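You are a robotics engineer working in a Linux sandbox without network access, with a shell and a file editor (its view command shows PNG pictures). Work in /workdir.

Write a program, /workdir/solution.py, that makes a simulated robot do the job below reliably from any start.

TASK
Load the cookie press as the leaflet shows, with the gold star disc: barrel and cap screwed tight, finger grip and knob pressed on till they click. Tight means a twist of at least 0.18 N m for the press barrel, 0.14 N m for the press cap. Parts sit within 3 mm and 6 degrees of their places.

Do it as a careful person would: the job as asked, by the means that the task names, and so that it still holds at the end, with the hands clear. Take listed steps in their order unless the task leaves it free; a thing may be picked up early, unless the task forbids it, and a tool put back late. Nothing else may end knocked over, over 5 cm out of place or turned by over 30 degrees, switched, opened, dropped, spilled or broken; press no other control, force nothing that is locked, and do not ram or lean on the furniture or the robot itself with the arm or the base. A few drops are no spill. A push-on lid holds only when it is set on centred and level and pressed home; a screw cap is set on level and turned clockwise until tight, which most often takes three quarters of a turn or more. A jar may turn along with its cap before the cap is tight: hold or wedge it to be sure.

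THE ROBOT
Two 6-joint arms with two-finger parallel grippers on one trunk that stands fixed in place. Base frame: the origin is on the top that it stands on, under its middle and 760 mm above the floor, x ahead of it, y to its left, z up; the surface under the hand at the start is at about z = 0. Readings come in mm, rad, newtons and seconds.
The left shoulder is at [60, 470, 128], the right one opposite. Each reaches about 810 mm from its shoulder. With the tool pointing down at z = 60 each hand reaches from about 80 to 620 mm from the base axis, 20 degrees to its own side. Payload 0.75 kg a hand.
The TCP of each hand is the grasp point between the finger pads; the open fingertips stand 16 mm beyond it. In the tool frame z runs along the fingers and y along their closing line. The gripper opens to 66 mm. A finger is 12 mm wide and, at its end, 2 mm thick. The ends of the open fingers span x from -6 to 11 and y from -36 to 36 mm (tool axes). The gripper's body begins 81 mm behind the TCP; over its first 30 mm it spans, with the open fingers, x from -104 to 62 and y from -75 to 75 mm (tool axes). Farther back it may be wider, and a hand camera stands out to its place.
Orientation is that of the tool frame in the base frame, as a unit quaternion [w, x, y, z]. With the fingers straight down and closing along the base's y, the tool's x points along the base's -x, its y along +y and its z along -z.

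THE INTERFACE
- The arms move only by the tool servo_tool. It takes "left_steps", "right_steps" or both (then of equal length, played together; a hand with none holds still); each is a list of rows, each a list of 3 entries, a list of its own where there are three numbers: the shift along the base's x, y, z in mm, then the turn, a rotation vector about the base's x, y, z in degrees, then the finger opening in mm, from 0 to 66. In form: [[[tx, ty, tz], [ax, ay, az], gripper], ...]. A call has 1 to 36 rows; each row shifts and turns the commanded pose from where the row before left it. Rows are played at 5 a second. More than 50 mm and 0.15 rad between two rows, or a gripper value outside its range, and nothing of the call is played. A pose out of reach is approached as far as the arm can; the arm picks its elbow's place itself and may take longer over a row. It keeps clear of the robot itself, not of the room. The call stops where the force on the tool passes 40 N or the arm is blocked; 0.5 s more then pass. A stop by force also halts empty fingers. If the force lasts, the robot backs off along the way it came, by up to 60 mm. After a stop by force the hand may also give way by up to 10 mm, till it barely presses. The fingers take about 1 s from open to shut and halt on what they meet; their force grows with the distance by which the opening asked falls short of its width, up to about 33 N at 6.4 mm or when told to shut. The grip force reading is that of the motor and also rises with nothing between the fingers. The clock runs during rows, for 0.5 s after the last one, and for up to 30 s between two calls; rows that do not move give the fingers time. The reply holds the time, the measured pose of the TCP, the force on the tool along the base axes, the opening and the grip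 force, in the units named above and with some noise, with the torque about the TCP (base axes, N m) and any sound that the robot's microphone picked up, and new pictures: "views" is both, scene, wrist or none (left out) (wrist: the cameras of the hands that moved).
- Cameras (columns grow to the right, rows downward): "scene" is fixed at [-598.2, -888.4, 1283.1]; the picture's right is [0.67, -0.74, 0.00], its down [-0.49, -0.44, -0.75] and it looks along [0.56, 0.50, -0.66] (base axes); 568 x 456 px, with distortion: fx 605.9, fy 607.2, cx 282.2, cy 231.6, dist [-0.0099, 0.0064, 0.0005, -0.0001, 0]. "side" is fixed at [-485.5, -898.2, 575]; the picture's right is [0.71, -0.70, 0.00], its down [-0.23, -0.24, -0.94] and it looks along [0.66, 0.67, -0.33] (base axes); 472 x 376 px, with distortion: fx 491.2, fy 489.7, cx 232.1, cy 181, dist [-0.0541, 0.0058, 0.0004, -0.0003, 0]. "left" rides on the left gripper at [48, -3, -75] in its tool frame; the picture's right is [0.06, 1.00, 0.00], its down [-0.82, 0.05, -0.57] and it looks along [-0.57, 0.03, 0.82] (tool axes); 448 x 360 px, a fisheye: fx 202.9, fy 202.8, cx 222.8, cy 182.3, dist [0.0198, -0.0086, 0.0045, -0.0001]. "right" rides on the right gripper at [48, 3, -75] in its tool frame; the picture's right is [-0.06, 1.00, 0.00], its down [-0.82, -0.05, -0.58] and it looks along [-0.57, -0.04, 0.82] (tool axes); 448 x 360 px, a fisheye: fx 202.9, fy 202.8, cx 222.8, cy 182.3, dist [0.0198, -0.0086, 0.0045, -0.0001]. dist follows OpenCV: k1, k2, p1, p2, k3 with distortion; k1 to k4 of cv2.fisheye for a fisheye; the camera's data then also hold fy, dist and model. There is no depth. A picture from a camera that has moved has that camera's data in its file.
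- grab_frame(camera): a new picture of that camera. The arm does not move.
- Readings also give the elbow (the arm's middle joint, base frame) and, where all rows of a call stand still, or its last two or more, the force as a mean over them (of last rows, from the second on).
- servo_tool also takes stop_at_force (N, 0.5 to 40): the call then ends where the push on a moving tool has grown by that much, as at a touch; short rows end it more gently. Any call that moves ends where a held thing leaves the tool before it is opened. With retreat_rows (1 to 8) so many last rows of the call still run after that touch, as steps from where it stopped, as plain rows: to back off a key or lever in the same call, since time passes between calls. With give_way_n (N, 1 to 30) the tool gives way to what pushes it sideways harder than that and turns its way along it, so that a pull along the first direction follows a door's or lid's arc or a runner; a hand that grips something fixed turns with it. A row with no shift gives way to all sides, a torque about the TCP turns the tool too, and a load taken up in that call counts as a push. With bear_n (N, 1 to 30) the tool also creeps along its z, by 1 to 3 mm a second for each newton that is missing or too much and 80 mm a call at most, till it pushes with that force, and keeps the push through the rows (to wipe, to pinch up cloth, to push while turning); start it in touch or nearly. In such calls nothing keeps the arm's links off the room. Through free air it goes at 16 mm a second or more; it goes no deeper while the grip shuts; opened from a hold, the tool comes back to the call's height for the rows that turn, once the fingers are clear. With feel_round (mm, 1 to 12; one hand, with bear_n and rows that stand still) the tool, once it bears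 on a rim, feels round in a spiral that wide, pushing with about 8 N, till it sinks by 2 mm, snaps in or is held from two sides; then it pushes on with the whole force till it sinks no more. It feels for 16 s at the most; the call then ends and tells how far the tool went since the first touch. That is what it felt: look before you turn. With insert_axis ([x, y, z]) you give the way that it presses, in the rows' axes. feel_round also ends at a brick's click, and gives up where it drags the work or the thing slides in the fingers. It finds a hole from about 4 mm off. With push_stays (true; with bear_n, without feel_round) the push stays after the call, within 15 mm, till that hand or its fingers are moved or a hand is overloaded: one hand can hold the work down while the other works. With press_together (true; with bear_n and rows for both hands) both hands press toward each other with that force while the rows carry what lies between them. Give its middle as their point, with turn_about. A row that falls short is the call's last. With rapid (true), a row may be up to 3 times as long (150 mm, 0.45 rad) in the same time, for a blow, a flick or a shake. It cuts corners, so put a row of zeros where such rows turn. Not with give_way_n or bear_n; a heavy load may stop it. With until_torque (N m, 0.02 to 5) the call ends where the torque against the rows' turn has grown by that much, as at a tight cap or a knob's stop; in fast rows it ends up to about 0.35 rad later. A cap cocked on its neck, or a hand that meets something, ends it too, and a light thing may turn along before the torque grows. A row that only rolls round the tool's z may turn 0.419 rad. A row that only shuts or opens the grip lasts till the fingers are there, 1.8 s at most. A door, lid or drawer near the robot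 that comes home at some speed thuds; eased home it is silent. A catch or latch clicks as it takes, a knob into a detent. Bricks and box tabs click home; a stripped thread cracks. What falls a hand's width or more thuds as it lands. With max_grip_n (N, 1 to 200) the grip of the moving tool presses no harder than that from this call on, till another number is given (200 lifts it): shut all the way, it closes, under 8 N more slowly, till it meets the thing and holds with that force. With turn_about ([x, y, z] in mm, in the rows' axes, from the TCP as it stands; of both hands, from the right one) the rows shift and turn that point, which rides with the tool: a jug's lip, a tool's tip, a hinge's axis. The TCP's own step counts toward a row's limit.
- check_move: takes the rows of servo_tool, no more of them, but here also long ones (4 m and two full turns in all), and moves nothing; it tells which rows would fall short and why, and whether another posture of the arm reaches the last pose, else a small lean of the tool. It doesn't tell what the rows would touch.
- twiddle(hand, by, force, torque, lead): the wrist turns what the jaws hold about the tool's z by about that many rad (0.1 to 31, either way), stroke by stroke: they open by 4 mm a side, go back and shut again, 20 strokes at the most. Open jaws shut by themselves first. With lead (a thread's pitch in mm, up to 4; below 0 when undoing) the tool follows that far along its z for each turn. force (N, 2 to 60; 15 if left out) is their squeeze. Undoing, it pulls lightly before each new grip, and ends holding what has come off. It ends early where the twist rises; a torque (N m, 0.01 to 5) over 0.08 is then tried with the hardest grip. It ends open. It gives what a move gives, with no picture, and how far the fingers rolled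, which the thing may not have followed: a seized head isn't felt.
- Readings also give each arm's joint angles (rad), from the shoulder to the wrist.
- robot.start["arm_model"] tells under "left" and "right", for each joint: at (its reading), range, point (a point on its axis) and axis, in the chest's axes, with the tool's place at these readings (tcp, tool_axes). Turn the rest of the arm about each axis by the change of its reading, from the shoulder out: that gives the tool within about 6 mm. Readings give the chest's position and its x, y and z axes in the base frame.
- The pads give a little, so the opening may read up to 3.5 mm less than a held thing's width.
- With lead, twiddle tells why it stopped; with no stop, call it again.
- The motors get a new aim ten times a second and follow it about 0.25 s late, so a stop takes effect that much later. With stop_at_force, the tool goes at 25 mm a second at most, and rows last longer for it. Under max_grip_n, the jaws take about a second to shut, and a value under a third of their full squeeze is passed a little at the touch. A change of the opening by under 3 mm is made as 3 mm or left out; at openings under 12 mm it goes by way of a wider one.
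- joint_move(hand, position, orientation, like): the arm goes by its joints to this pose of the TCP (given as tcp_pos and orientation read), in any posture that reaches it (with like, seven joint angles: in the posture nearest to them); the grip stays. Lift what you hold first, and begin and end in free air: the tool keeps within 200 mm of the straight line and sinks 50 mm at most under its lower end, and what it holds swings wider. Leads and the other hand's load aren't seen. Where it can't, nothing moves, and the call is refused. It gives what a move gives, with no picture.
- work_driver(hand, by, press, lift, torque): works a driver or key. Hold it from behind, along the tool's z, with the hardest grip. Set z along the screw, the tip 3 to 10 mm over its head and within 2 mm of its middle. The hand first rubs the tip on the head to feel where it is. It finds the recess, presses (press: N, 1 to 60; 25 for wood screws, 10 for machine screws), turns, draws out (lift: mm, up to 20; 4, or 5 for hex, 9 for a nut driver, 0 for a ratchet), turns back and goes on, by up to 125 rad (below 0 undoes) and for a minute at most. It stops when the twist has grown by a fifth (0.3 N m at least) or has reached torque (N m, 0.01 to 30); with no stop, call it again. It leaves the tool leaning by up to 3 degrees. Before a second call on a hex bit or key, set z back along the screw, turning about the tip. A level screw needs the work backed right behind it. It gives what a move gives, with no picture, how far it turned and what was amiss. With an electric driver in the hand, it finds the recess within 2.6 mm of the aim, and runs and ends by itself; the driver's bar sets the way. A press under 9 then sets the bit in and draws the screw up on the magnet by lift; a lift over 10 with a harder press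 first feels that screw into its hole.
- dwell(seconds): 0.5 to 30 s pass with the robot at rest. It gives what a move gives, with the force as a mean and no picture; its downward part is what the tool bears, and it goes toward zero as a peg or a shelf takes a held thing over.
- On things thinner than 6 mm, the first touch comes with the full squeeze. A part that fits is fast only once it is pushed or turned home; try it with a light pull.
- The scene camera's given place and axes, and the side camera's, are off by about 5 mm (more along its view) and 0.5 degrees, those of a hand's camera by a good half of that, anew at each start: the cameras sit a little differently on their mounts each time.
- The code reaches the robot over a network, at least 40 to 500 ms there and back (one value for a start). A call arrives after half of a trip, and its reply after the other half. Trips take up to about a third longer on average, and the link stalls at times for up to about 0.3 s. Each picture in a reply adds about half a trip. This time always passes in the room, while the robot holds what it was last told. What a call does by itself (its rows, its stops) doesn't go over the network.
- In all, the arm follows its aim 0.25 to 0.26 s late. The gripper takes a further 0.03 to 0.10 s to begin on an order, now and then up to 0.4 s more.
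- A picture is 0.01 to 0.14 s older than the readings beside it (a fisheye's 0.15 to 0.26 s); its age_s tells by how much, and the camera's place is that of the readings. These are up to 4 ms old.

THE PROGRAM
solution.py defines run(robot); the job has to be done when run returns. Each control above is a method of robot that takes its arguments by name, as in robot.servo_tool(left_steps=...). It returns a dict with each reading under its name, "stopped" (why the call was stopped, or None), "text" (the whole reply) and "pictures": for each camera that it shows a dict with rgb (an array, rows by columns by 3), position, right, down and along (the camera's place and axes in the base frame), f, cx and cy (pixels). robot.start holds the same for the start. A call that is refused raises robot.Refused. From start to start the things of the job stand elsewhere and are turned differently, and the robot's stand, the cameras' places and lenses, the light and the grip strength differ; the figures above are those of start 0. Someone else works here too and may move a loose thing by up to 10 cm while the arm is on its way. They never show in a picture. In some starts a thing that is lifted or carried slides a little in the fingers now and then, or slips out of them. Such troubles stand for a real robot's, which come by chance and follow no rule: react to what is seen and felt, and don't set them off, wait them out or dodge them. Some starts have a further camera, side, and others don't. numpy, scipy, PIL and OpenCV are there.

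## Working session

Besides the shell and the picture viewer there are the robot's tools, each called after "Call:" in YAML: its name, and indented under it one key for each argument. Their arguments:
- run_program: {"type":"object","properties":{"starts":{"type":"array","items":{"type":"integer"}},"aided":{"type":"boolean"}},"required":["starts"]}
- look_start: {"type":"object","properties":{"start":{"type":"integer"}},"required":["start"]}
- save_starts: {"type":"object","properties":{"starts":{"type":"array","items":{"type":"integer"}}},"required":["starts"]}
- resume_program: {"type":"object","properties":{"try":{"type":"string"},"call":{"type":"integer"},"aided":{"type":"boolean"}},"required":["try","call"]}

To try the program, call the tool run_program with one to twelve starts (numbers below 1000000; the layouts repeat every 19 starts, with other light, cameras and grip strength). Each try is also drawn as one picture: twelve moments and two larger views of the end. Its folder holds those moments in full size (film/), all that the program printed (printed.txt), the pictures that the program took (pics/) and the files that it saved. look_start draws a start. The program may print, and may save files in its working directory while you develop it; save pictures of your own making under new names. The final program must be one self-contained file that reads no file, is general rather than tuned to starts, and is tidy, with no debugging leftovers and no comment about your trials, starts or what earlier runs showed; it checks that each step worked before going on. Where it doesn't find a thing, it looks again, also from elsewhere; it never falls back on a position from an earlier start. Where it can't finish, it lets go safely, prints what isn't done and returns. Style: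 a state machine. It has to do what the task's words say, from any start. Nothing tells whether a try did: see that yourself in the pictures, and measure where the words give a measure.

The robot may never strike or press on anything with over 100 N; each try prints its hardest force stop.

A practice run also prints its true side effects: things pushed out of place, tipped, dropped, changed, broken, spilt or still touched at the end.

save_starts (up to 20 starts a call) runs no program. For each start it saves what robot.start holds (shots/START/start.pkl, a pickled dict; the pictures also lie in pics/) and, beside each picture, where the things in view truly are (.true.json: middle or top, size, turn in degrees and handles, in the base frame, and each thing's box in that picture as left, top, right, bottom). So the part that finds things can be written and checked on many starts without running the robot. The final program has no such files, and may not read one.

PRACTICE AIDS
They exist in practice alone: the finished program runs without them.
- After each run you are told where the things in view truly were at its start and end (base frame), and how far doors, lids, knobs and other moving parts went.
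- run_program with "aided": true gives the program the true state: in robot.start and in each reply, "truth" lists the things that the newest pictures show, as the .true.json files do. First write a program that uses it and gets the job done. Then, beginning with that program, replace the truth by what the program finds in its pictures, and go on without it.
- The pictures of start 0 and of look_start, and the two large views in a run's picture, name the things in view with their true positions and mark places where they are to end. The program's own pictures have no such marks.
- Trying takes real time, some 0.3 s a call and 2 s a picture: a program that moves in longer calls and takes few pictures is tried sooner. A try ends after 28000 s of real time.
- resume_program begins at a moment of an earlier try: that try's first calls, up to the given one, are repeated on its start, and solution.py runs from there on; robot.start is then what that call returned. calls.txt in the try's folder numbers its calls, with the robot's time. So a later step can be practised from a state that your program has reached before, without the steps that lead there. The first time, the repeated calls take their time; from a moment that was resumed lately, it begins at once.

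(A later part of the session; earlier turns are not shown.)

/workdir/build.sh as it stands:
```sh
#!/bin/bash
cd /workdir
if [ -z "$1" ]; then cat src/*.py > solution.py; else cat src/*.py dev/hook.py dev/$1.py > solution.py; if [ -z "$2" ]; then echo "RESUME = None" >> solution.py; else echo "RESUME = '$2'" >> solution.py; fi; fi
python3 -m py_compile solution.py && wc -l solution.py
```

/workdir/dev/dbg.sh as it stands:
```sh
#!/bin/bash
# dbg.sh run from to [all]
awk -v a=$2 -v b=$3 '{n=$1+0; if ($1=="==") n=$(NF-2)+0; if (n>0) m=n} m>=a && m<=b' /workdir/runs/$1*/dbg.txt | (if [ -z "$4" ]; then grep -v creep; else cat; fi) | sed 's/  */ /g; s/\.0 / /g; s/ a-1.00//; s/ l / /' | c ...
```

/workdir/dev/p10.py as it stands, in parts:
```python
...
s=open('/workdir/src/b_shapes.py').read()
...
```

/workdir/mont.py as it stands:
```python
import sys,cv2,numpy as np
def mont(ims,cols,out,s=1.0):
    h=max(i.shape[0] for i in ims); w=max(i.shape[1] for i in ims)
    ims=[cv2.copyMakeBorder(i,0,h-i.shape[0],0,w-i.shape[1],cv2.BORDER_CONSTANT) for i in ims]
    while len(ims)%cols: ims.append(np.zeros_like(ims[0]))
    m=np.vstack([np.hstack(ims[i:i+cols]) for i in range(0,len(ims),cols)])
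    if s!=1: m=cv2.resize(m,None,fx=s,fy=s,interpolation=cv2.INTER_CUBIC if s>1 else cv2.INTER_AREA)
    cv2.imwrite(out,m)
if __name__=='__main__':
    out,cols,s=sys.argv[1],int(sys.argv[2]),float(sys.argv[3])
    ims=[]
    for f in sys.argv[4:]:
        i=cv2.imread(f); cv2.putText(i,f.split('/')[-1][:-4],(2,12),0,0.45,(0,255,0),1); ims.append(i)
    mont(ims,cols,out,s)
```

View /workdir/runs/031_start118/film.png

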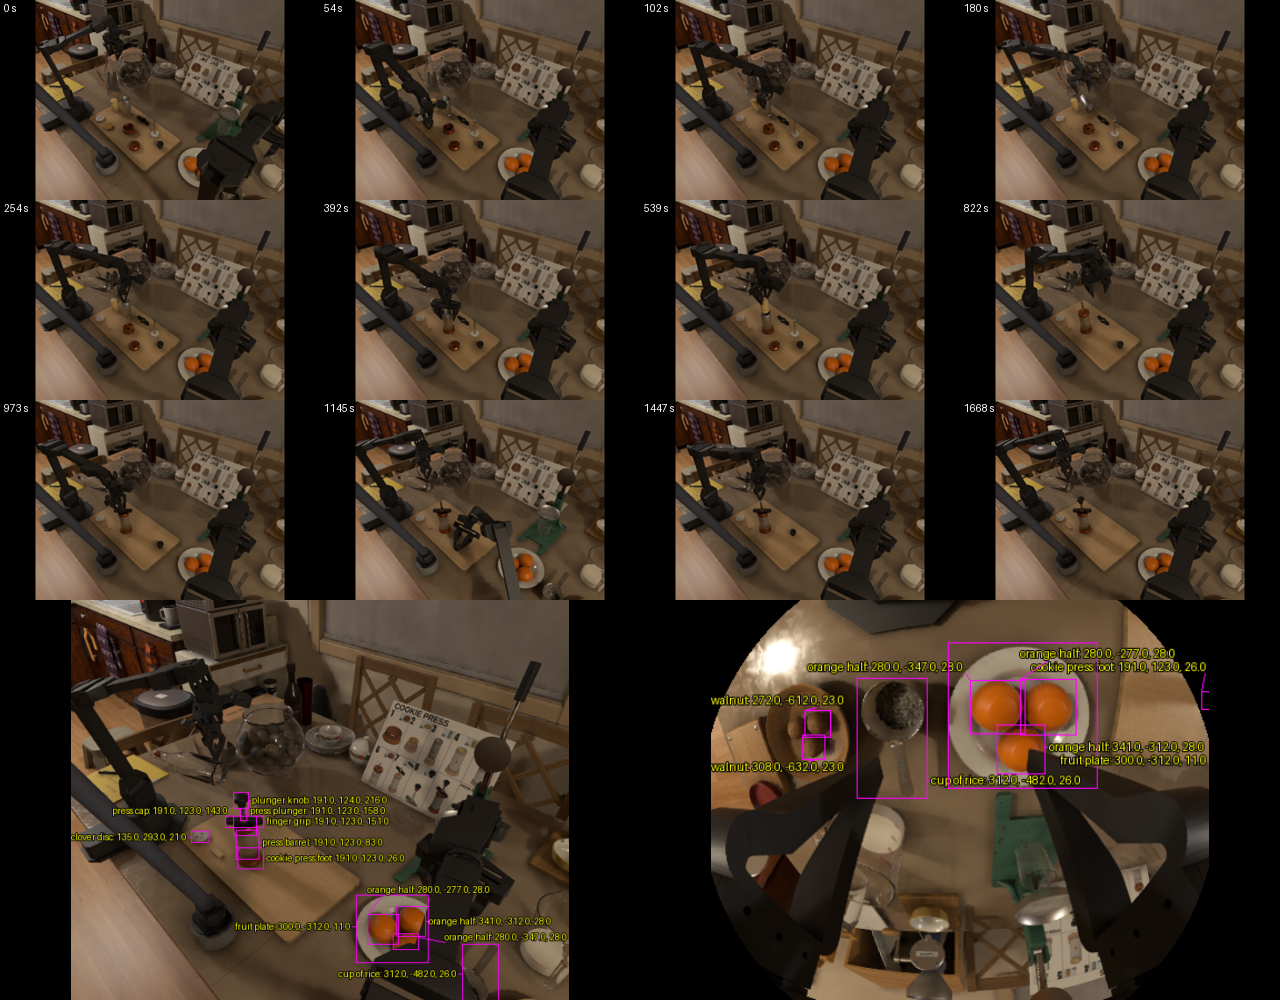

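```bash
cd /workdir; dev/dbg.sh 031_start118 72 135 | head -70; cat dev/lib.py | head -40; ls runs/031_start118/ck | head -40 | tr '\n' ' '
```

```text
72 look barrel [279.6 222.6 12.0] t0 a0.81 (true [281 220 12] y-89 t0) 
73 grip 0 200 force 32.8 F [1.4 -0.1 3.5] Tz 0.00 w 50.2 
74 look barrel [279.8 222.7 12.0] t0 a0.79 (true [281 220 12] y-89 t0) foot [201.5 105.9 12.0] t0 a1.00 (true [202 104 12] y-89 t0) rel [2.2 -0 69.3 0.1 0.0]
75 glide [280 221 108] [1.1 -0.4 3.3] yaw -60 lean 0 F [0.3 0.2 -5.3] Tz 0.00 w 50.2 
76 look barrel [278.7 223.4 38.7] t0.4 a0.79 (true [279 220 38] y-90 t0) foot [201.4 105.8 12.0] t0 a0.99 (true [202 104 12] y-89 t0) rel [2.2 0.1 69.3 0.1 -0.1]
== CARRY barrel t 108 call 76 cpu 25
77 glide [279 221 118] [0.4 0.4 0.8] yaw -60 lean 0 F [1.1 -0.8 -4.2] Tz -0.03 w 50.2 
77 SAYS INJECT barrel [278 223 49]
78 grip 66 force 0 F [1.2 -0.9 -2.0] Tz 0.00 w 66 
79 glide [280 221 152] [-0.7 0.2 -1.8] yaw -61 lean 0 F [0.4 -0.8 -3.1] Tz 0.00 w 66 
80 grip 0 force 22.6 F [1.4 -1.7 -3.1] Tz -0.01 w 0 
80 SAYS Setback: the barrel fell out of the fingers.
== RECOVER barrel t 115 call 80 cpu 26
81 grip 0 force 23.2 F [1.7 -1 -3.0] Tz 0.02 w 0 
82 grip 66 force 0 F [1.7 -1.7 -2.5] Tz -0.02 w 66 
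83 glide [281 220 200] [-0.6 1 0.3] yaw -60 lean 0 F [-0.3 -0.2 -2.7] Tz 0.02 w 66 
84 grip 66 force 0.1 F [1 -0.8 -3.0] Tz 0.00 w 66 
== SURVEY barrel t 121 call 84 cpu 26
86 look 
88 look 
90 look 
92 look barrel [303.5 235.9 37.3] t90 a0.93 (true [320 288 5] y-16 t90) 
94 look 
== PLAN barrel t 146 call 94 cpu 40
== PICK barrel t 154 call 95 cpu 61
97 look barrel [303.2 235.8 37.3] t90 a0.89 (true [320 288 5] y-16 t90) 
98 glide [325 316 85] [0.9 -0.2 0.8] yaw 74 lean 20 F [-0.1 -0.8 2.9] Tz -0.11 w 66 
99 look barrel [303.1 235.8 37.3] t90 a0.83 (true [320 288 5] y-16 t90) 
107 look barrel [302.9 235.6 37.3] t90 a0.88 (true [320 288 5] y-16 t90) 
108 grip 0 200 force 32.4 F [1.3 1.6 9.6] Tz -0.18 w 50.3 
109 look barrel [302.5 235.2 37.9] t90.4 a0.90 (true [320 288 5] y-16 t90) foot [201.4 105.9 12.1] t0 (true [202 104 12] y-89 t0) rel [75.7 0.1 37.2 -54 -0.0]
110 glide [325 317 74] [0.5 -1.6 2.7] yaw 74 lean 20 F [0.2 -0.4 -6.2] Tz 0.08 w 50.3 
111 look barrel [301.9 236.8 65.0] t90.2 a0.93 (true [319 290 31] y-16 t90) foot [201.4 105.9 12.1] t0 (true [202 104 12] y-89 t0) rel [75.8 0.1 37.1 -54 -0.1]
== STAND barrel t 193 call 111 cpu 62
113 look barrel [301.7 235.8 116.6] t90.6 a0.90 (true [319 289 82] y-16 t90) foot [201.4 105.9 12.1] t0 (true [202 104 12] y-89 t0) rel [75.8 0.1 37 -54 -0.1]
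115 look barrel [252 209.7 67.9] t54.1 a0.71 (true [282 244 44] y-33 t54) foot [201.4 105.9 12.1] t0 (true [202 104 12] y-89 t0) rel [75.7 0.1 37.2 -54 -0.0]
117 look barrel [269.7 206.2 40.4] t0.4 a0.98 (true [271 204 41] y-40 t1) foot [201.4 105.9 12.1] t0 (true [202 104 12] y-89 t0) rel [75.7 0.1 37.2 -54 -0.1]
129 grip 66 force 0.1 F [-1.4 3.2 1.9] Tz 0.05 w 66 
== RECOVER barrel t 217 call 129 cpu 65
130 grip 66 force 0.1 F [-1.8 2.8 2.5] Tz 0.04 w 66 
131 glide [268 197 118] [-1 -0.1 1.5] yaw 74 lean 71 F [-0.4 -0.2 -3.9] Tz -0.05 w 66 
132 grip 66 force 0 F [0.3 0 -4.2] Tz 0.00 w 66 
== SURVEY barrel t 221 call 132 cpu 65
134 look 
import glob, pickle, sys
sys.path.insert(0, '/workdir')
exec(''.join(open(f).read() for f in sorted(glob.glob('/workdir/src/*.py'))))
np.set_printoptions(suppress=True, linewidth=220, precision=2)
def getlog(run): return pickle.load(open(f'/workdir/runs/{run}/log.pkl', 'rb'))
class Stub:
    def __init__(s, start): s.start = start
def plot(panels, out, w=1600, h=170):
    ims=[]
    for ys in panels:
        im=np.full((h,w,3),255,'u1'); lo=min(np.min(y) for y in ys); hi=max(np.max(y) for y in ys)+1e-9
        for y,c in zip(ys,[(200,0,0),(0,0,220),(0,150,0),(0,0,0)]):
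            P=np.c_[np.linspace(50,w-5,len(y)),h-6-(np.array(y)-lo)/(hi-lo)*(h-12)].astype('i4'); cv2.polylines(im,[P],False,c,1,cv2.LINE_AA)
            for p in P: cv2.circle(im,tuple(p),2,c,-1)
        cv2.putText(im,'%.3g'%hi,(0,12),0,.45,(0,0,0)); cv2.putText(im,'%.3g'%lo,(0,h-4),0,.45,(0,0,0)); im[-1]=128; ims.append(im)
    cv2.imwrite(out,np.vstack(ims))
NAMES={'baking board':'board','cookie press foot':'foot','star disc':'star','clover disc':'clover','press barrel':'barrel','dough log':'dough','press plunger':'plunger','press cap':'cap','finger grip':'grip','plunger knob':'knob'}
def truthof(log):
    T={}
    for n,k,r in log:
        for t in r.get('truth',[]):
            if t['name'] in NAMES: T.setdefault(NAMES[t['name']],t)
    return T
def setup(log):
    link=Link(Stub(log[0][2])); b=Belief(); link.arms=[Arm(link,s,b) for s in('left','right')]; return link,World(link,b)
def pictures(log,link):
    for n,k,r in log[1:]:
        if 'left_tcp_pos' in r:
            link.reading=r
            for a in link.arms: a.update()
        if n=='grab_frame':
            d=r['pictures'][k['camera']]; p=Picture(d); p.rgb=d['rgb']; yield p,link.arms[k['camera']=='right']
def overlay(w,p,arm,s=2):
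    p.mask_fingers(arm.camera_in_tool,arm.width); rgb=(255*(p.rgb[...,::-1]/255.)**.8); rgb[~p.clear]=rgb[~p.clear]*.7+[60,0,0]
    im=cv2.resize(rgb.astype('u1'),None,fx=s,fy=s,interpolation=cv2.INTER_CUBIC); C=inverse(arm.camera)
    pts=[w.outline(t,p,arm)[:,:3] for t in [w.board]+w.parts if t.known]+[apply(arm.pose,finger_outline(sd,arm.width)[:,:3]) for sd in(-1,1)]
    for u in p.project(apply(C,np.vstack(pts))): cv2.circle(im,tuple(np.round(((u+.5)*s-.5)*16).astype(int)),12,(0,255,0),-1,cv2.LINE_AA,4)
    return im
from mont import mont
def put_truth(w,T,sig=3):
0_BEGIN.pkl 1005_CHECK.pkl 1006_FINISH.pkl 1006_PLAN.pkl 111_STAND.pkl 129_RECOVER.pkl 132_SURVEY.pkl 142_PICK.pkl 142_PLAN.pkl 165_CARRY.pkl 16_PICK.pkl 16_PLAN.pkl 172_FIT.pkl 192_SCREW.pkl 275_CHECK.pkl 277_PICK.pkl 277_PLAN.pkl 27_CARRY.pkl 294_CARRY.pkl 298_RECOVER.pkl 302_SURVEY.pkl 312_PICK.pkl 312_PLAN.pkl 326_CARRY.pkl 335_FIT.pkl 34_FIT.pkl 368_DROP.pkl 371_CHECK.pkl 372_PICK.pkl 372_PLAN.pkl 389_CARRY.pkl 398_FIT.pkl 423_DROP.pkl 426_CHECK.pkl 427_PICK.pkl 427_PLAN.pkl 441_CARRY.pkl 448_FIT.pkl 47_DROP.pkl 484_SCREW.pkl 
```

```bash
cd /workdir; ./build.sh; head -30 solution.py; grep -n -i -E "open\(|pickle|truth|debug|import " solution.py; cp solution.py dev/final_v1.py; md5sum solution.py
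```

```text
2020 solution.py
"""Load the cookie press: star disc, barrel, dough, plunger, cap, finger grip, knob.

The hand cameras do all the measuring. Outlines of the board, the parts and the fingers are matched
to the pictures, and one Kalman filter turns the matches into the places of the parts and the errors
of the two arms. A state machine (Job) then fetches, fits and checks one part after the other.
Lengths are in mm, angles in rad, poses are 4 x 4 matrices in the base frame.
"""
from collections import namedtuple
from enum import Enum
from heapq import heappop, heappush
from itertools import chain, product

import cv2
import numpy as np
from scipy.spatial.transform import Rotation

UP = np.array([0.0, 0.0, 1.0])
DEG = np.pi / 180
BOARD_TOP = 12.0


class Trouble(Exception):
    """A step did not work out."""


class Knock(Trouble):
    """An arm ran into something."""


# ---------------------------------------------------------------- geometry
8:from collections import namedtuple
9:from enum import Enum
10:from heapq import heappop, heappush
11:from itertools import chain, product
13:import cv2
14:import numpy as np
15:from scipy.spatial.transform import Rotation
0de739eb3e4eb346f2d8b76fa799d73c  solution.py
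```

Call:
run_program:
  starts: [150,151,152,153,154,155,156,157,158,159,160,161]

```text
start 150: the program ran to its end; ended at 932 s after 635 calls; force stops 0; side effects: none; picture: runs/032_start150/film.png
truly, at the start (base frame, mm): cookie press foot middle [190.0, 40.0, 26.0], turned -80.0 degrees; star disc middle [109.0, 127.0, 21.0], turned -80.0 degrees; dough log middle [205.0, 245.0, 51.0], turned -80.0 degrees; press plunger middle [290.0, -70.0, 66.0], turned -80.0 degrees; press barrel middle [249.0, 167.0, 70.0], turned -80.0 degrees; press cap middle [160.0, -77.0, 26.0], turned -80.0 degrees; finger grip middle [293.0, 58.0, 18.0], turned -80.0 degrees; plunger knob middle [265.0, -155.0, 28.0], turned -80.0 degrees; wire bail middle [277.0, 419.0, 299.0], turned to 0.0 degrees (shut 0.0, open 115.0); bottle stopper middle [277.0, 419.0, 305.0], turned 30.0 degrees; beach stone middle [413.0, 452.0, 160.0], turned -141.0 degrees; beach stone middle [422.0, 406.0, 162.0], turned 56.0 degrees; beach stone middle [455.0, 366.0, 162.0], turned 120.0 degrees; beach stone middle [448.0, 481.0, 149.0], turned -41.0 degrees; beach stone middle [456.0, 396.0, 145.0], turned -95.0 degrees; beach stone middle [421.0, 346.0, 145.0], turned 170.0 degrees
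truly, at the end (base frame, mm): cookie press foot middle [176.0, 53.0, 26.0], turned -113.0 degrees; star disc middle [177.0, 53.0, 25.0], turned -162.0 degrees; dough log middle [176.0, 55.0, 65.0], turned -105.0 degrees; press plunger middle [177.0, 53.0, 158.0], turned -86.0 degrees; press barrel middle [176.0, 53.0, 83.0], turned 22.0 degrees; press cap middle [176.0, 53.0, 143.0], turned -91.0 degrees; finger grip middle [176.0, 53.0, 151.0], turned -58.0 degrees; plunger knob middle [177.0, 53.0, 216.0], turned -56.0 degrees; orange half middle [353.0, -392.0, 28.0], turned 11.0 degrees; orange half middle [340.0, -323.0, 28.0], turned 11.0 degrees; wire bail middle [277.0, 419.0, 299.0], turned to 0.0 degrees (shut 0.0, open 115.0); bottle stopper middle [277.0, 419.0, 305.0], turned 30.0 degrees; fruit plate middle [366.0, -354.0, 11.0], turned 11.0 degrees; orange half middle [406.0, -346.0, 28.0], turned 11.0 degrees; cup of rice middle [407.0, -519.0, 26.0], turned 11.0 degrees; clover disc middle [93.0, 215.0, 21.0], turned -80.0 degrees
truly, parts that move: wire bail turns from 0 (shut) to 115 (open) degrees: 0 at the start, 0 to 0 on the way, 0 at the end

start 151: the program ran to its end; ended at 770 s after 594 calls; force stops 0; side effects: none; picture: runs/032_start151/film.png
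truly, at the start (base frame, mm): cookie press foot middle [198.0, 115.0, 26.0], turned -87.0 degrees; star disc middle [128.0, 212.0, 21.0], turned -87.0 degrees; dough log middle [238.0, 318.0, 51.0], turned -87.0 degrees; press plunger middle [284.0, -6.0, 66.0], turned -87.0 degrees; press barrel middle [272.0, 234.0, 70.0], turned -87.0 degrees; press cap middle [153.0, 3.0, 26.0], turned -87.0 degrees; finger grip middle [303.0, 121.0, 18.0], turned -87.0 degrees; plunger knob middle [248.0, -87.0, 28.0], turned -87.0 degrees; wire bail middle [321.0, 475.0, 299.0], turned to 0.0 degrees (shut 0.0, open 115.0); cream jug middle [502.0, -551.0, 73.0], turned -156.0 degrees; cup of rice middle [337.0, -471.0, 26.0], turned 4.0 degrees; walnut middle [341.0, -621.0, 23.0], turned 94.0 degrees; walnut middle [303.0, -603.0, 23.0], turned -146.0 degrees; orange half middle [298.0, -338.0, 28.0], turned 4.0 degrees; orange half middle [357.0, -300.0, 28.0], turned 4.0 degrees; nut bowl middle [317.0, -623.0, 21.0], turned 4.0 degrees
truly, at the end (base frame, mm): cookie press foot middle [181.0, 135.0, 26.0], turned -151.0 degrees; star disc middle [183.0, 136.0, 25.0], turned 160.0 degrees; dough log middle [181.0, 137.0, 65.0], turned -118.0 degrees; press plunger middle [181.0, 135.0, 158.0], turned -118.0 degrees; press barrel middle [181.0, 135.0, 83.0], turned -28.0 degrees; press cap middle [181.0, 135.0, 143.0], turned 38.0 degrees; finger grip middle [181.0, 135.0, 151.0], turned 93.0 degrees; plunger knob middle [181.0, 135.0, 216.0], turned -99.0 degrees; orange half middle [298.0, -338.0, 28.0], turned 4.0 degrees; cup of rice middle [337.0, -471.0, 26.0], turned 4.0 degrees; orange half middle [294.0, -269.0, 28.0], turned 4.0 degrees; fruit plate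 middle [316.0, -302.0, 11.0], turned 4.0 degrees; orange half middle [357.0, -300.0, 28.0], turned 4.0 degrees; clover disc middle [123.0, 302.0, 21.0], turned -87.0 degrees; walnut middle [303.0, -603.0, 23.0], turned -146.0 degrees; glass water bottle middle [321.0, 475.0, 153.0], turned 24.0 degrees
truly, parts that move: wire bail turns from 0 (shut) to 115 (open) degrees: 0 at the start, 0 to 0 on the way, 0 at the end

start 152: the program ran to its end; ended at 796 s after 607 calls; force stops 0; side effects: none; picture: runs/032_start152/film.png
truly, at the start (base frame, mm): cookie press foot middle [212.0, 17.0, 26.0], turned -97.0 degrees; star disc middle [161.0, 125.0, 21.0], turned -97.0 degrees; dough log middle [288.0, 209.0, 51.0], turned -97.0 degrees; press plunger middle [276.0, -117.0, 66.0], turned -97.0 degrees; press barrel middle [307.0, 121.0, 70.0], turned -97.0 degrees; press cap middle [149.0, -85.0, 26.0], turned -97.0 degrees; finger grip middle [317.0, 4.0, 18.0], turned -97.0 degrees; plunger knob middle [226.0, -191.0, 28.0], turned -97.0 degrees; glass water bottle middle [402.0, 380.0, 153.0], turned 15.0 degrees; beach stone middle [538.0, 329.0, 162.0], turned 41.0 degrees; baking board middle [232.0, 15.0, 10.0], turned -97.0 degrees; beach stone middle [542.0, 375.0, 160.0], turned -156.0 degrees; glass globe vase middle [568.0, 325.0, 122.0], turned -5.0 degrees; clover disc middle [172.0, 214.0, 21.0], turned -97.0 degrees; beach stone middle [584.0, 394.0, 149.0], turned -57.0 degrees; beach stone middle [620.0, 366.0, 152.0], turned -174.0 degrees
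truly, at the end (base frame, mm): cookie press foot middle [204.0, 33.0, 26.0], turned -145.0 degrees; star disc middle [204.0, 34.0, 25.0], turned 179.0 degrees; dough log middle [203.0, 33.0, 65.0], turned -115.0 degrees; press plunger middle [204.0, 33.0, 158.0], turned -102.0 degrees; press barrel middle [204.0, 33.0, 83.0], turned -7.0 degrees; press cap middle [204.0, 33.0, 143.0], turned -80.0 degrees; finger grip middle [204.0, 33.0, 151.0], turned -56.0 degrees; plunger knob middle [204.0, 33.0, 216.0], turned -110.0 degrees; orange half middle [253.0, -419.0, 28.0], turned -5.0 degrees; orange half middle [317.0, -390.0, 28.0], turned -5.0 degrees; orange half middle [260.0, -350.0, 28.0], turned -5.0 degrees; fruit plate middle [276.0, -386.0, 11.0], turned -5.0 degrees; bottle stopper middle [402.0, 380.0, 305.0], turned 15.0 degrees; cup of rice middle [271.0, -557.0, 26.0], turned -5.0 degrees; clover disc middle [173.0, 214.0, 21.0], turned -97.0 degrees; juice glass middle [541.0, -371.0, 54.0], turned -95.0 degrees

start 153: the program ran to its end; ended at 797 s after 593 calls; force stops 0; side effects: none; picture: runs/032_start153/film.png
truly, at the start (base frame, mm): cookie press foot middle [211.0, 62.0, 26.0], turned -80.0 degrees; star disc middle [130.0, 149.0, 21.0], turned -80.0 degrees; dough log middle [227.0, 267.0, 51.0], turned -80.0 degrees; press plunger middle [310.0, -48.0, 66.0], turned -80.0 degrees; press barrel middle [270.0, 188.0, 70.0], turned -80.0 degrees; press cap middle [180.0, -55.0, 26.0], turned -80.0 degrees; finger grip middle [314.0, 79.0, 18.0], turned -80.0 degrees; plunger knob middle [284.0, -134.0, 28.0], turned -80.0 degrees; bottle stopper middle [307.0, 450.0, 305.0], turned 28.0 degrees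; wire bail middle [307.0, 450.0, 299.0], turned to 0.0 degrees (shut 0.0, open 115.0); cup of rice middle [400.0, -491.0, 26.0], turned 8.0 degrees; beach stone middle [444.0, 478.0, 160.0], turned -143.0 degrees; beach stone middle [451.0, 433.0, 162.0], turned 54.0 degrees; orange half middle [350.0, -362.0, 28.0], turned 8.0 degrees; glass water bottle middle [307.0, 450.0, 153.0], turned 28.0 degrees; orange half middle [405.0, -319.0, 28.0], turned 8.0 degrees
truly, at the end (base frame, mm): cookie press foot middle [207.0, 72.0, 26.0], turned -120.0 degrees; star disc middle [207.0, 72.0, 25.0], turned -168.0 degrees; dough log middle [207.0, 73.0, 65.0], turned -106.0 degrees; press plunger middle [207.0, 72.0, 158.0], turned -97.0 degrees; press barrel middle [207.0, 72.0, 83.0], turned 2.0 degrees; press cap middle [207.0, 72.0, 143.0], turned 41.0 degrees; finger grip middle [207.0, 72.0, 151.0], turned -75.0 degrees; plunger knob middle [207.0, 72.0, 216.0], turned -117.0 degrees; orange half middle [350.0, -362.0, 28.0], turned 8.0 degrees; orange half middle [340.0, -293.0, 28.0], turned 9.0 degrees; cup of rice middle [400.0, -491.0, 26.0], turned 8.0 degrees; wire bail middle [307.0, 450.0, 299.0], turned to 0.0 degrees (shut 0.0, open 115.0); bottle stopper middle [307.0, 450.0, 305.0], turned 28.0 degrees; fruit plate middle [365.0, -325.0, 11.0], turned 8.0 degrees; orange half middle [405.0, -319.0, 28.0], turned 8.0 degrees; clover disc middle [115.0, 238.0, 21.0], turned -80.0 degrees
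truly, parts that move: wire bail turns from 0 (shut) to 115 (open) degrees: 0 at the start, 0 to 0 on the way, 0 at the end
Setback: the finger grip isn't where it was.

start 154: the program ran to its end; ended at 882 s after 626 calls; force stops 0; side effects: none; picture: runs/032_start154/film.png
truly, at the start (base frame, mm): cookie press foot middle [221.0, 48.0, 26.0], turned -86.0 degrees; star disc middle [148.0, 143.0, 21.0], turned -86.0 degrees; dough log middle [256.0, 251.0, 51.0], turned -86.0 degrees; press plunger middle [309.0, -71.0, 66.0], turned -86.0 degrees; press barrel middle [292.0, 168.0, 70.0], turned -86.0 degrees; press cap middle [179.0, -66.0, 26.0], turned -86.0 degrees; finger grip middle [325.0, 55.0, 18.0], turned -86.0 degrees; plunger knob middle [275.0, -154.0, 28.0], turned -86.0 degrees; wire bail middle [354.0, 441.0, 299.0], turned to 0.1 degrees (shut 0.0, open 115.0); bottle stopper middle [354.0, 441.0, 305.0], turned 24.0 degrees; cup of rice middle [339.0, -504.0, 26.0], turned 2.0 degrees; cream jug middle [501.0, -589.0, 73.0], turned -158.0 degrees; glass water bottle middle [354.0, 441.0, 153.0], turned 24.0 degrees; orange half middle [304.0, -370.0, 28.0], turned 2.0 degrees; orange half middle [364.0, -333.0, 28.0], turned 2.0 degrees; fruit plate middle [323.0, -334.0, 11.0], turned 2.0 degrees
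truly, at the end (base frame, mm): cookie press foot middle [213.0, 67.0, 26.0], turned -122.0 degrees; star disc middle [213.0, 66.0, 25.0], turned -172.0 degrees; dough log middle [212.0, 66.0, 65.0], turned -99.0 degrees; press plunger middle [213.0, 67.0, 158.0], turned -87.0 degrees; press barrel middle [213.0, 67.0, 83.0], turned 2.0 degrees; press cap middle [213.0, 67.0, 143.0], turned 53.0 degrees; finger grip middle [213.0, 67.0, 151.0], turned 93.0 degrees; plunger knob middle [213.0, 67.0, 216.0], turned -110.0 degrees; orange half middle [304.0, -370.0, 28.0], turned 2.0 degrees; orange half middle [302.0, -300.0, 28.0], turned 2.0 degrees; orange half middle [364.0, -333.0, 28.0], turned 2.0 degrees; cup of rice middle [339.0, -504.0, 26.0], turned 2.0 degrees; fruit plate middle [323.0, -334.0, 11.0], turned 2.0 degrees; wire bail middle [354.0, 441.0, 299.0], turned to 0.1 degrees (shut 0.0, open 115.0); bottle stopper middle [354.0, 441.0, 305.0], turned 24.0 degrees; clover disc middle [142.0, 233.0, 21.0], turned -86.0 degrees
truly, parts that move: wire bail turns from 0 (shut) to 115 (open) degrees: 0.1 at the start, 0.1 to 0.1 on the way, 0.1 at the end

start 155: the program ran to its end; ended at 886 s after 618 calls; force stops 0; side effects: none; picture: runs/032_start155/film.png
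truly, at the start (base frame, mm): cookie press foot middle [188.0, 47.0, 26.0], turned -85.0 degrees; star disc middle [116.0, 141.0, 21.0], turned -85.0 degrees; dough log middle [222.0, 250.0, 51.0], turned -85.0 degrees; press plunger middle [278.0, -72.0, 66.0], turned -85.0 degrees; press barrel middle [259.0, 168.0, 70.0], turned -85.0 degrees; press cap middle [147.0, -67.0, 26.0], turned -85.0 degrees; finger grip middle [293.0, 55.0, 18.0], turned -85.0 degrees; plunger knob middle [244.0, -155.0, 28.0], turned -85.0 degrees; bottle stopper middle [308.0, 406.0, 305.0], turned 24.0 degrees; wire bail middle [308.0, 406.0, 299.0], turned to 0.0 degrees (shut 0.0, open 115.0); orange half middle [350.0, -368.0, 28.0], turned 4.0 degrees; cup of rice middle [332.0, -540.0, 26.0], turned 4.0 degrees; orange half middle [292.0, -407.0, 28.0], turned 4.0 degrees; cream jug middle [498.0, -618.0, 73.0], turned -156.0 degrees; glass water bottle middle [308.0, 406.0, 153.0], turned 24.0 degrees; fruit plate middle [310.0, -371.0, 11.0], turned 4.0 degrees
truly, at the end (base frame, mm): cookie press foot middle [177.0, 61.0, 26.0], turned -169.0 degrees; star disc middle [177.0, 61.0, 25.0], turned 142.0 degrees; dough log middle [175.0, 63.0, 65.0], turned -128.0 degrees; press plunger middle [177.0, 62.0, 158.0], turned -122.0 degrees; press barrel middle [177.0, 61.0, 83.0], turned -34.0 degrees; press cap middle [177.0, 61.0, 143.0], turned 28.0 degrees; finger grip middle [177.0, 61.0, 151.0], turned -88.0 degrees; plunger knob middle [177.0, 62.0, 216.0], turned -50.0 degrees; orange half middle [292.0, -407.0, 28.0], turned 4.0 degrees; orange half middle [287.0, -338.0, 28.0], turned 4.0 degrees; orange half middle [350.0, -368.0, 28.0], turned 4.0 degrees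; fruit plate middle [310.0, -371.0, 11.0], turned 4.0 degrees; wire bail middle [308.0, 406.0, 299.0], turned to 0.0 degrees (shut 0.0, open 115.0); bottle stopper middle [308.0, 406.0, 305.0], turned 24.0 degrees; cup of rice middle [332.0, -540.0, 26.0], turned 4.0 degrees; clover disc middle [109.0, 231.0, 21.0], turned -85.0 degrees
truly, parts that move: wire bail turns from 0 (shut) to 115 (open) degrees: 0 at the start, 0 to 0 on the way, 0 at the end
Setback: the finger grip isn't where it was.

start 156: the program ran to its end; ended at 789 s after 621 calls; force stops 0; side effects: none; picture: runs/032_start156/film.png
truly, at the start (base frame, mm): cookie press foot middle [202.0, 104.0, 26.0], turned -89.0 degrees; star disc middle [136.0, 203.0, 21.0], turned -89.0 degrees; dough log middle [250.0, 305.0, 51.0], turned -89.0 degrees; press plunger middle [283.0, -20.0, 66.0], turned -89.0 degrees; press barrel middle [281.0, 220.0, 70.0], turned -89.0 degrees; press cap middle [153.0, -7.0, 26.0], turned -89.0 degrees; finger grip middle [307.0, 105.0, 18.0], turned -89.0 degrees; plunger knob middle [244.0, -101.0, 28.0], turned -89.0 degrees; bottle stopper middle [345.0, 463.0, 305.0], turned 21.0 degrees; wire bail middle [345.0, 463.0, 299.0], turned to 0.1 degrees (shut 0.0, open 115.0); cream jug middle [473.0, -570.0, 73.0], turned -159.0 degrees; cup of rice middle [312.0, -482.0, 26.0], turned 1.0 degrees; glass water bottle middle [345.0, 463.0, 153.0], turned 21.0 degrees; orange half middle [341.0, -312.0, 28.0], turned 1.0 degrees; orange half middle [280.0, -347.0, 28.0], turned 1.0 degrees; walnut middle [308.0, -632.0, 23.0], turned 91.0 degrees
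truly, at the end (base frame, mm): cookie press foot middle [196.0, 121.0, 26.0], turned -149.0 degrees; star disc middle [197.0, 121.0, 25.0], turned 160.0 degrees; dough log middle [193.0, 121.0, 65.0], turned -112.0 degrees; press plunger middle [196.0, 122.0, 158.0], turned -93.0 degrees; press barrel middle [196.0, 121.0, 83.0], turned -17.0 degrees; press cap middle [196.0, 121.0, 143.0], turned 40.0 degrees; finger grip middle [196.0, 121.0, 151.0], turned 105.0 degrees; plunger knob middle [196.0, 122.0, 216.0], turned -89.0 degrees; orange half middle [280.0, -347.0, 28.0], turned 1.0 degrees; cup of rice middle [312.0, -482.0, 26.0], turned 1.0 degrees; bottle stopper middle [345.0, 463.0, 305.0], turned 21.0 degrees; orange half middle [341.0, -312.0, 28.0], turned 1.0 degrees; fruit plate middle [300.0, -312.0, 11.0], turned 1.0 degrees; orange half middle [280.0, -277.0, 28.0], turned 1.0 degrees; clover disc middle [135.0, 293.0, 21.0], turned -89.0 degrees; walnut middle [272.0, -612.0, 23.0], turned -149.0 degrees
truly, parts that move: wire bail turns from 0 (shut) to 115 (open) degrees: 0.1 at the start, 0.1 to 0.1 on the way, 0.1 at the end

start 157: the program ran to its end; ended at 1041 s after 755 calls; force stops 0; side effects: none; picture: runs/032_start157/film.png
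truly, at the start (base frame, mm): cookie press foot middle [222.0, 36.0, 26.0], turned -100.0 degrees; star disc middle [176.0, 146.0, 21.0], turned -100.0 degrees; dough log middle [307.0, 224.0, 51.0], turned -100.0 degrees; press plunger middle [279.0, -101.0, 66.0], turned -100.0 degrees; press barrel middle [321.0, 135.0, 70.0], turned -100.0 degrees; press cap middle [154.0, -64.0, 26.0], turned -100.0 degrees; finger grip middle [326.0, 17.0, 18.0], turned -100.0 degrees; plunger knob middle [225.0, -173.0, 28.0], turned -100.0 degrees; wire bail middle [421.0, 384.0, 299.0], turned to 0.0 degrees (shut 0.0, open 115.0); bottle stopper middle [421.0, 384.0, 305.0], turned 13.0 degrees; baking board middle [242.0, 32.0, 10.0], turned -100.0 degrees; glass water bottle middle [421.0, 384.0, 153.0], turned 13.0 degrees; clover disc middle [192.0, 234.0, 21.0], turned -100.0 degrees; glass globe vase middle [584.0, 323.0, 122.0], turned -7.0 degrees; orange half middle [254.0, -341.0, 28.0], turned -7.0 degrees; cut glass bowl middle [539.0, 543.0, 55.0], turned -7.0 degrees
truly, at the end (base frame, mm): cookie press foot middle [222.0, 43.0, 26.0], turned -171.0 degrees; star disc middle [222.0, 43.0, 25.0], turned 157.0 degrees; dough log middle [221.0, 44.0, 65.0], turned -136.0 degrees; press plunger middle [221.0, 43.0, 158.0], turned -107.0 degrees; press barrel middle [222.0, 43.0, 83.0], turned -37.0 degrees; press cap middle [222.0, 43.0, 143.0], turned 31.0 degrees; finger grip middle [222.0, 43.0, 151.0], turned -45.0 degrees; plunger knob middle [221.0, 43.0, 216.0], turned -88.0 degrees; orange half middle [245.0, -410.0, 28.0], turned -7.0 degrees; orange half middle [310.0, -383.0, 28.0], turned -7.0 degrees; orange half middle [254.0, -341.0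, 28.0], turned -7.0 degrees; fruit plate middle [270.0, -378.0, 11.0], turned -7.0 degrees; bottle stopper middle [421.0, 384.0, 305.0], turned 13.0 degrees; cup of rice middle [258.0, -548.0, 26.0], turned -7.0 degrees; clover disc middle [192.0, 234.0, 21.0], turned -100.0 degrees; glass water bottle middle [421.0, 384.0, 153.0], turned 13.0 degrees
truly, parts that move: wire bail turns from 0 (shut) to 115 (open) degrees: 0 at the start, 0 to 0 on the way, 0 at the end
Setback: the left arm stopped in row 6 (left hand): the held thing left the tool; the commanded pose is now the measured one.
Setback: the left arm stopped in row 5 (left hand): the held thing left the tool; the commanded pose is now the measured one.
Setback: the plunger slid in the fingers.

start 158: the program ran to its end; ended at 837 s after 626 calls; force stops 0; side effects: none; picture: runs/032_start158/film.png
truly, at the start (base frame, mm): cookie press foot middle [222.0, 95.0, 26.0], turned -84.0 degrees; star disc middle [147.0, 188.0, 21.0], turned -84.0 degrees; dough log middle [251.0, 299.0, 51.0], turned -84.0 degrees; press plunger middle [315.0, -21.0, 66.0], turned -84.0 degrees; press barrel middle [290.0, 218.0, 70.0], turned -84.0 degrees; press cap middle [184.0, -19.0, 26.0], turned -84.0 degrees; finger grip middle [327.0, 106.0, 18.0], turned -84.0 degrees; plunger knob middle [283.0, -104.0, 28.0], turned -84.0 degrees; bottle stopper middle [333.0, 463.0, 305.0], turned 27.0 degrees; wire bail middle [333.0, 463.0, 299.0], turned to 0.0 degrees (shut 0.0, open 115.0); cup of rice middle [401.0, -480.0, 26.0], turned 7.0 degrees; orange half middle [355.0, -350.0, 28.0], turned 7.0 degrees; walnut middle [375.0, -614.0, 23.0], turned -143.0 degrees; cream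 jug middle [571.0, -551.0, 73.0], turned -153.0 degrees; walnut middle [413.0, -630.0, 23.0], turned 97.0 degrees; orange half middle [411.0, -308.0, 28.0], turned 7.0 degrees
truly, at the end (base frame, mm): cookie press foot middle [212.0, 111.0, 26.0], turned -148.0 degrees; star disc middle [212.0, 112.0, 25.0], turned 175.0 degrees; dough log middle [212.0, 111.0, 65.0], turned -117.0 degrees; press plunger middle [212.0, 111.0, 158.0], turned -117.0 degrees; press barrel middle [212.0, 111.0, 83.0], turned -23.0 degrees; press cap middle [212.0, 111.0, 143.0], turned 38.0 degrees; finger grip middle [212.0, 111.0, 151.0], turned -87.0 degrees; plunger knob middle [212.0, 111.0, 216.0], turned -96.0 degrees; orange half middle [355.0, -350.0, 28.0], turned 7.0 degrees; bottle stopper middle [333.0, 463.0, 305.0], turned 27.0 degrees; wire bail middle [333.0, 463.0, 299.0], turned to 0.0 degrees (shut 0.0, open 115.0); cup of rice middle [401.0, -480.0, 26.0], turned 7.0 degrees; orange half middle [347.0, -281.0, 28.0], turned 7.0 degrees; fruit plate middle [371.0, -313.0, 11.0], turned 7.0 degrees; orange half middle [411.0, -308.0, 28.0], turned 7.0 degrees; clover disc middle [138.0, 278.0, 21.0], turned -84.0 degrees
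truly, parts that move: wire bail turns from 0 (shut) to 115 (open) degrees: 0 at the start, 0 to 0 on the way, 0 at the end
Setback: the finger grip isn't where it was.

start 159: the program ran to its end; ended at 936 s after 613 calls; force stops 0; side effects: none; picture: runs/032_start159/film.png
truly, at the start (base frame, mm): cookie press foot middle [209.0, 10.0, 26.0], turned -96.0 degrees; star disc middle [155.0, 117.0, 21.0], turned -96.0 degrees; dough log middle [281.0, 203.0, 51.0], turned -96.0 degrees; press plunger middle [274.0, -123.0, 66.0], turned -96.0 degrees; press barrel middle [301.0, 115.0, 70.0], turned -96.0 degrees; press cap middle [147.0, -94.0, 26.0], turned -96.0 degrees; finger grip middle [313.0, -2.0, 18.0], turned -96.0 degrees; plunger knob middle [226.0, -198.0, 28.0], turned -96.0 degrees; baking board middle [229.0, 8.0, 10.0], turned -96.0 degrees; glass water bottle middle [396.0, 378.0, 153.0], turned 16.0 degrees; clover disc middle [165.0, 206.0, 21.0], turned -96.0 degrees; orange half middle [263.0, -354.0, 28.0], turned -4.0 degrees; glass globe vase middle [562.0, 324.0, 122.0], turned -4.0 degrees; orange half middle [321.0, -394.0, 28.0], turned -4.0 degrees; beach stone middle [577.0, 393.0, 149.0], turned -56.0 degrees; fruit plate middle [280.0, -391.0, 11.0], turned -4.0 degrees
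truly, at the end (base frame, mm): cookie press foot middle [209.0, 13.0, 26.0], turned -138.0 degrees; star disc middle [209.0, 13.0, 25.0], turned -178.0 degrees; dough log middle [208.0, 15.0, 65.0], turned -121.0 degrees; press plunger middle [208.0, 13.0, 158.0], turned -93.0 degrees; press barrel middle [209.0, 13.0, 83.0], turned -2.0 degrees; press cap middle [209.0, 13.0, 143.0], turned -174.0 degrees; finger grip middle [209.0, 13.0, 151.0], turned -57.0 degrees; plunger knob middle [208.0, 13.0, 216.0], turned -109.0 degrees; orange half middle [257.0, -424.0, 28.0], turned -5.0 degrees; orange half middle [263.0, -354.0, 28.0], turned -4.0 degrees; orange half middle [321.0, -394.0, 28.0], turned -4.0 degrees; fruit plate middle [280.0, -391.0, 11.0], turned -4.0 degrees; cup of rice middle [277.0, -561.0, 26.0], turned -4.0 degrees; clover disc middle [165.0, 206.0, 21.0], turned -96.0 degrees; baking board middle [229.0, 7.0, 10.0], turned -96.0 degrees; glass water bottle middle [396.0, 378.0, 153.0], turned 16.0 degrees
truly, parts that move: wire bail turns from 0 (shut) to 115 (open) degrees: 0 at the start, 0 to 0 on the way, 0 at the end

start 160: the program ran to its end; ended at 909 s after 596 calls; force stops 0; side effects: none; picture: runs/032_start160/film.png
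truly, at the start (base frame, mm): cookie press foot middle [188.0, 112.0, 26.0], turned -79.0 degrees; star disc middle [105.0, 198.0, 21.0], turned -79.0 degrees; dough log middle [199.0, 318.0, 51.0], turned -79.0 degrees; press plunger middle [290.0, 5.0, 66.0], turned -79.0 degrees; press barrel middle [245.0, 240.0, 70.0], turned -79.0 degrees; press cap middle [160.0, -5.0, 26.0], turned -79.0 degrees; finger grip middle [291.0, 132.0, 18.0], turned -79.0 degrees; plunger knob middle [266.0, -82.0, 28.0], turned -79.0 degrees; beach stone middle [422.0, 484.0, 161.0], turned 54.0 degrees; beach stone middle [453.0, 442.0, 162.0], turned 118.0 degrees; cup of rice middle [376.0, -441.0, 26.0], turned 9.0 degrees; beach stone middle [415.0, 529.0, 160.0], turned -143.0 degrees; beach stone middle [456.0, 472.0, 145.0], turned -97.0 degrees; cream jug middle [548.0, -506.0, 73.0], turned -151.0 degrees; walnut middle [354.0, -575.0, 23.0], turned -141.0 degrees; beach stone middle [500.0, 444.0, 155.0], turned 81.0 degrees
truly, at the end (base frame, mm): cookie press foot middle [184.0, 129.0, 26.0], turned -121.0 degrees; star disc middle [183.0, 129.0, 25.0], turned -169.0 degrees; dough log middle [183.0, 130.0, 65.0], turned -115.0 degrees; press plunger middle [183.0, 130.0, 158.0], turned -92.0 degrees; press barrel middle [184.0, 129.0, 83.0], turned 13.0 degrees; press cap middle [184.0, 129.0, 143.0], turned 57.0 degrees; finger grip middle [184.0, 129.0, 151.0], turned 107.0 degrees; plunger knob middle [183.0, 130.0, 216.0], turned -79.0 degrees; cup of rice middle [376.0, -441.0, 26.0], turned 9.0 degrees; orange half middle [326.0, -312.0, 28.0], turned 9.0 degrees; orange half middle [315.0, -243.0, 28.0], turned 9.0 degrees; fruit plate middle [341.0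, -274.0, 11.0], turned 9.0 degrees; orange half middle [381.0, -268.0, 28.0], turned 9.0 degrees; clover disc middle [88.0, 286.0, 21.0], turned -79.0 degrees; walnut middle [354.0, -575.0, 23.0], turned -141.0 degrees; nut bowl middle [369.0, -594.0, 21.0], turned 9.0 degrees

start 161: the program ran to its end; ended at 976 s after 622 calls; force stops 0; side effects: none; picture: runs/032_start161/film.png
truly, at the start (base frame, mm): cookie press foot middle [223.0, 71.0, 26.0], turned -92.0 degrees; star disc middle [161.0, 173.0, 21.0], turned -92.0 degrees; dough log middle [279.0, 270.0, 51.0], turned -92.0 degrees; press plunger middle [300.0, -56.0, 66.0], turned -92.0 degrees; press barrel middle [306.0, 184.0, 70.0], turned -92.0 degrees; press cap middle [170.0, -37.0, 26.0], turned -92.0 degrees; finger grip middle [328.0, 68.0, 18.0], turned -92.0 degrees; plunger knob middle [258.0, -135.0, 28.0], turned -92.0 degrees; bottle stopper middle [367.0, 417.0, 305.0], turned 22.0 degrees; wire bail middle [367.0, 417.0, 299.0], turned to 0.0 degrees (shut 0.0, open 115.0); cup of rice middle [348.0, -529.0, 26.0], turned 2.0 degrees; orange half middle [314.0, -395.0, 28.0], turned 2.0 degrees; orange half middle [374.0, -359.0, 28.0], turned 2.0 degrees; cream jug middle [510.0, -615.0, 73.0], turned -158.0 degrees; fruit plate middle [333.0, -360.0, 11.0], turned 2.0 degrees; orange half middle [312.0, -325.0, 28.0], turned 2.0 degrees
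truly, at the end (base frame, mm): cookie press foot middle [217.0, 90.0, 26.0], turned -143.0 degrees; star disc middle [217.0, 91.0, 25.0], turned -178.0 degrees; dough log middle [215.0, 91.0, 65.0], turned -107.0 degrees; press plunger middle [217.0, 91.0, 158.0], turned -110.0 degrees; press barrel middle [217.0, 90.0, 83.0], turned -8.0 degrees; press cap middle [217.0, 90.0, 143.0], turned 39.0 degrees; finger grip middle [217.0, 90.0, 151.0], turned 95.0 degrees; plunger knob middle [217.0, 91.0, 216.0], turned -103.0 degrees; orange half middle [314.0, -395.0, 28.0], turned 2.0 degrees; wire bail middle [367.0, 417.0, 299.0], turned to 0.0 degrees (shut 0.0, open 115.0); bottle stopper middle [367.0, 417.0, 305.0], turned 22.0 degrees; orange half middle [312.0, -325.0, 28.0], turned 2.0 degrees; fruit plate middle [333.0, -360.0, 11.0], turned 2.0 degrees; orange half middle [374.0, -359.0, 28.0], turned 2.0 degrees; cup of rice middle [348.0, -529.0, 26.0], turned 2.0 degrees; clover disc middle [164.0, 263.0, 21.0], turned -92.0 degrees
truly, parts that move: wire bail turns from 0 (shut) to 115 (open) degrees: 0 at the start, 0 to 0 on the way, 0 at the end
```

```bash
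cd /workdir; md5sum solution.py; ls runs/032_start157; ls runs/032_start157/film | tr '\n' ' '; echo; head -5 runs/032_start157/calls.txt | cut -c1-300; for s in 150 151 152 153 154 155 156 157 158 159 160 161; do echo -n "$s: "; grep -c -i -E "snap|click" runs/032_start$s/calls.txt; done
```

```text
0de739eb3e4eb346f2d8b76fa799d73c  solution.py
calls.txt
film
film.png
pics
printed.txt
solution.py
00_0s.png 01_47s.png 02_90s.png 03_131s.png 04_185s.png 05_264s.png 06_333s.png 07_464s.png 08_637s.png 09_795s.png 10_929s.png 11_1041s.png 
1 2.0 s servo_tool
2 7.2 s servo_tool
3 9.5 s servo_tool
4 12.0 s servo_tool
5 12.1 s grab_frame
150: 0
151: 0
152: 0
153: 0
154: 0
155: 0
156: 0
157: 0
158: 0
159: 0
160: 0
161: 0
```

View /workdir/runs/032_start157/film.png

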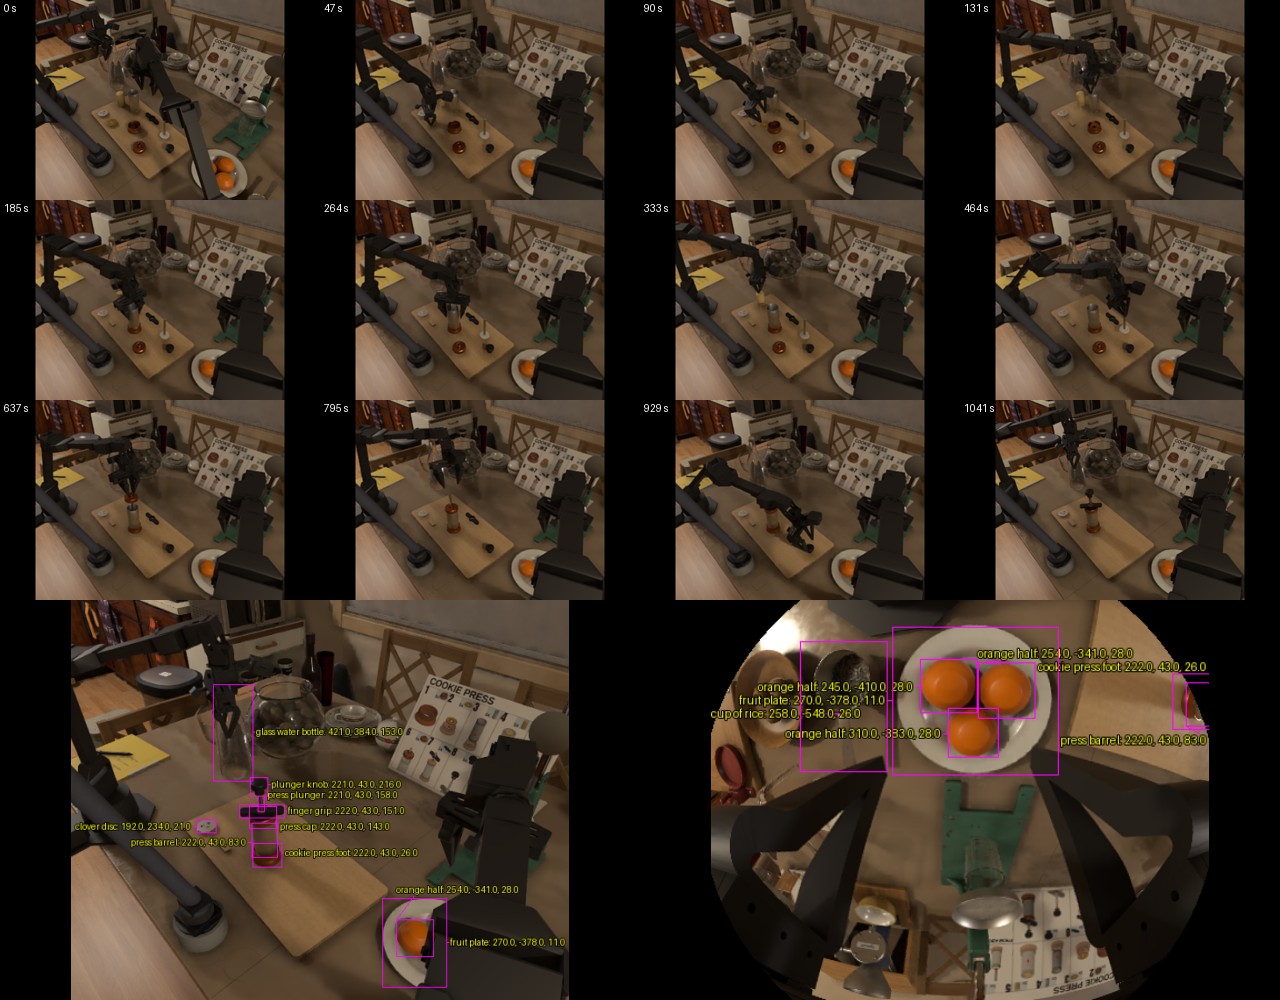

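```bash
cd /workdir; cat > dev/ends.py <<'E'
import cv2, glob, sys, numpy as np
run=sys.argv[1]; ims=[]
for d in sorted(glob.glob(f'/workdir/runs/{run}_start*')):
    im=cv2.imread(sorted(glob.glob(d+'/film/*.png'))[-1]); h,w=im.shape[:2]
    im=cv2.resize(im[int(.08*h):int(.85*h),int(.1*w):int(.66*w)],(330,364),interpolation=cv2.INTER_CUBIC)
    im=(255*(im/255.)**.7).astype('u1'); cv2.putText(im,d.split('start')[1],(4,20),0,.7,(0,255,255),2); ims.append(im)
while len(ims)%4: ims.append(ims[0]*0)
cv2.imwrite('/workdir/dev/ends_%s.png'%run,np.vstack([np.hstack(ims[i:i+4]) for i in range(0,len(ims),4)]))
E
python3 dev/ends.py 032; grep -H . runs/032_*/printed.txt | cut -c1-140
```

```text
runs/032_start153/printed.txt:Setback: the finger grip isn't where it was.
runs/032_start155/printed.txt:Setback: the finger grip isn't where it was.
runs/032_start157/printed.txt:Setback: the left arm stopped in row 6 (left hand): the held thing left the tool; the commanded pose is now th
runs/032_start157/printed.txt:Setback: the left arm stopped in row 5 (left hand): the held thing left the tool; the commanded pose is now th
runs/032_start157/printed.txt:Setback: the plunger slid in the fingers.
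runs/032_start158/printed.txt:Setback: the finger grip isn't where it was.
```

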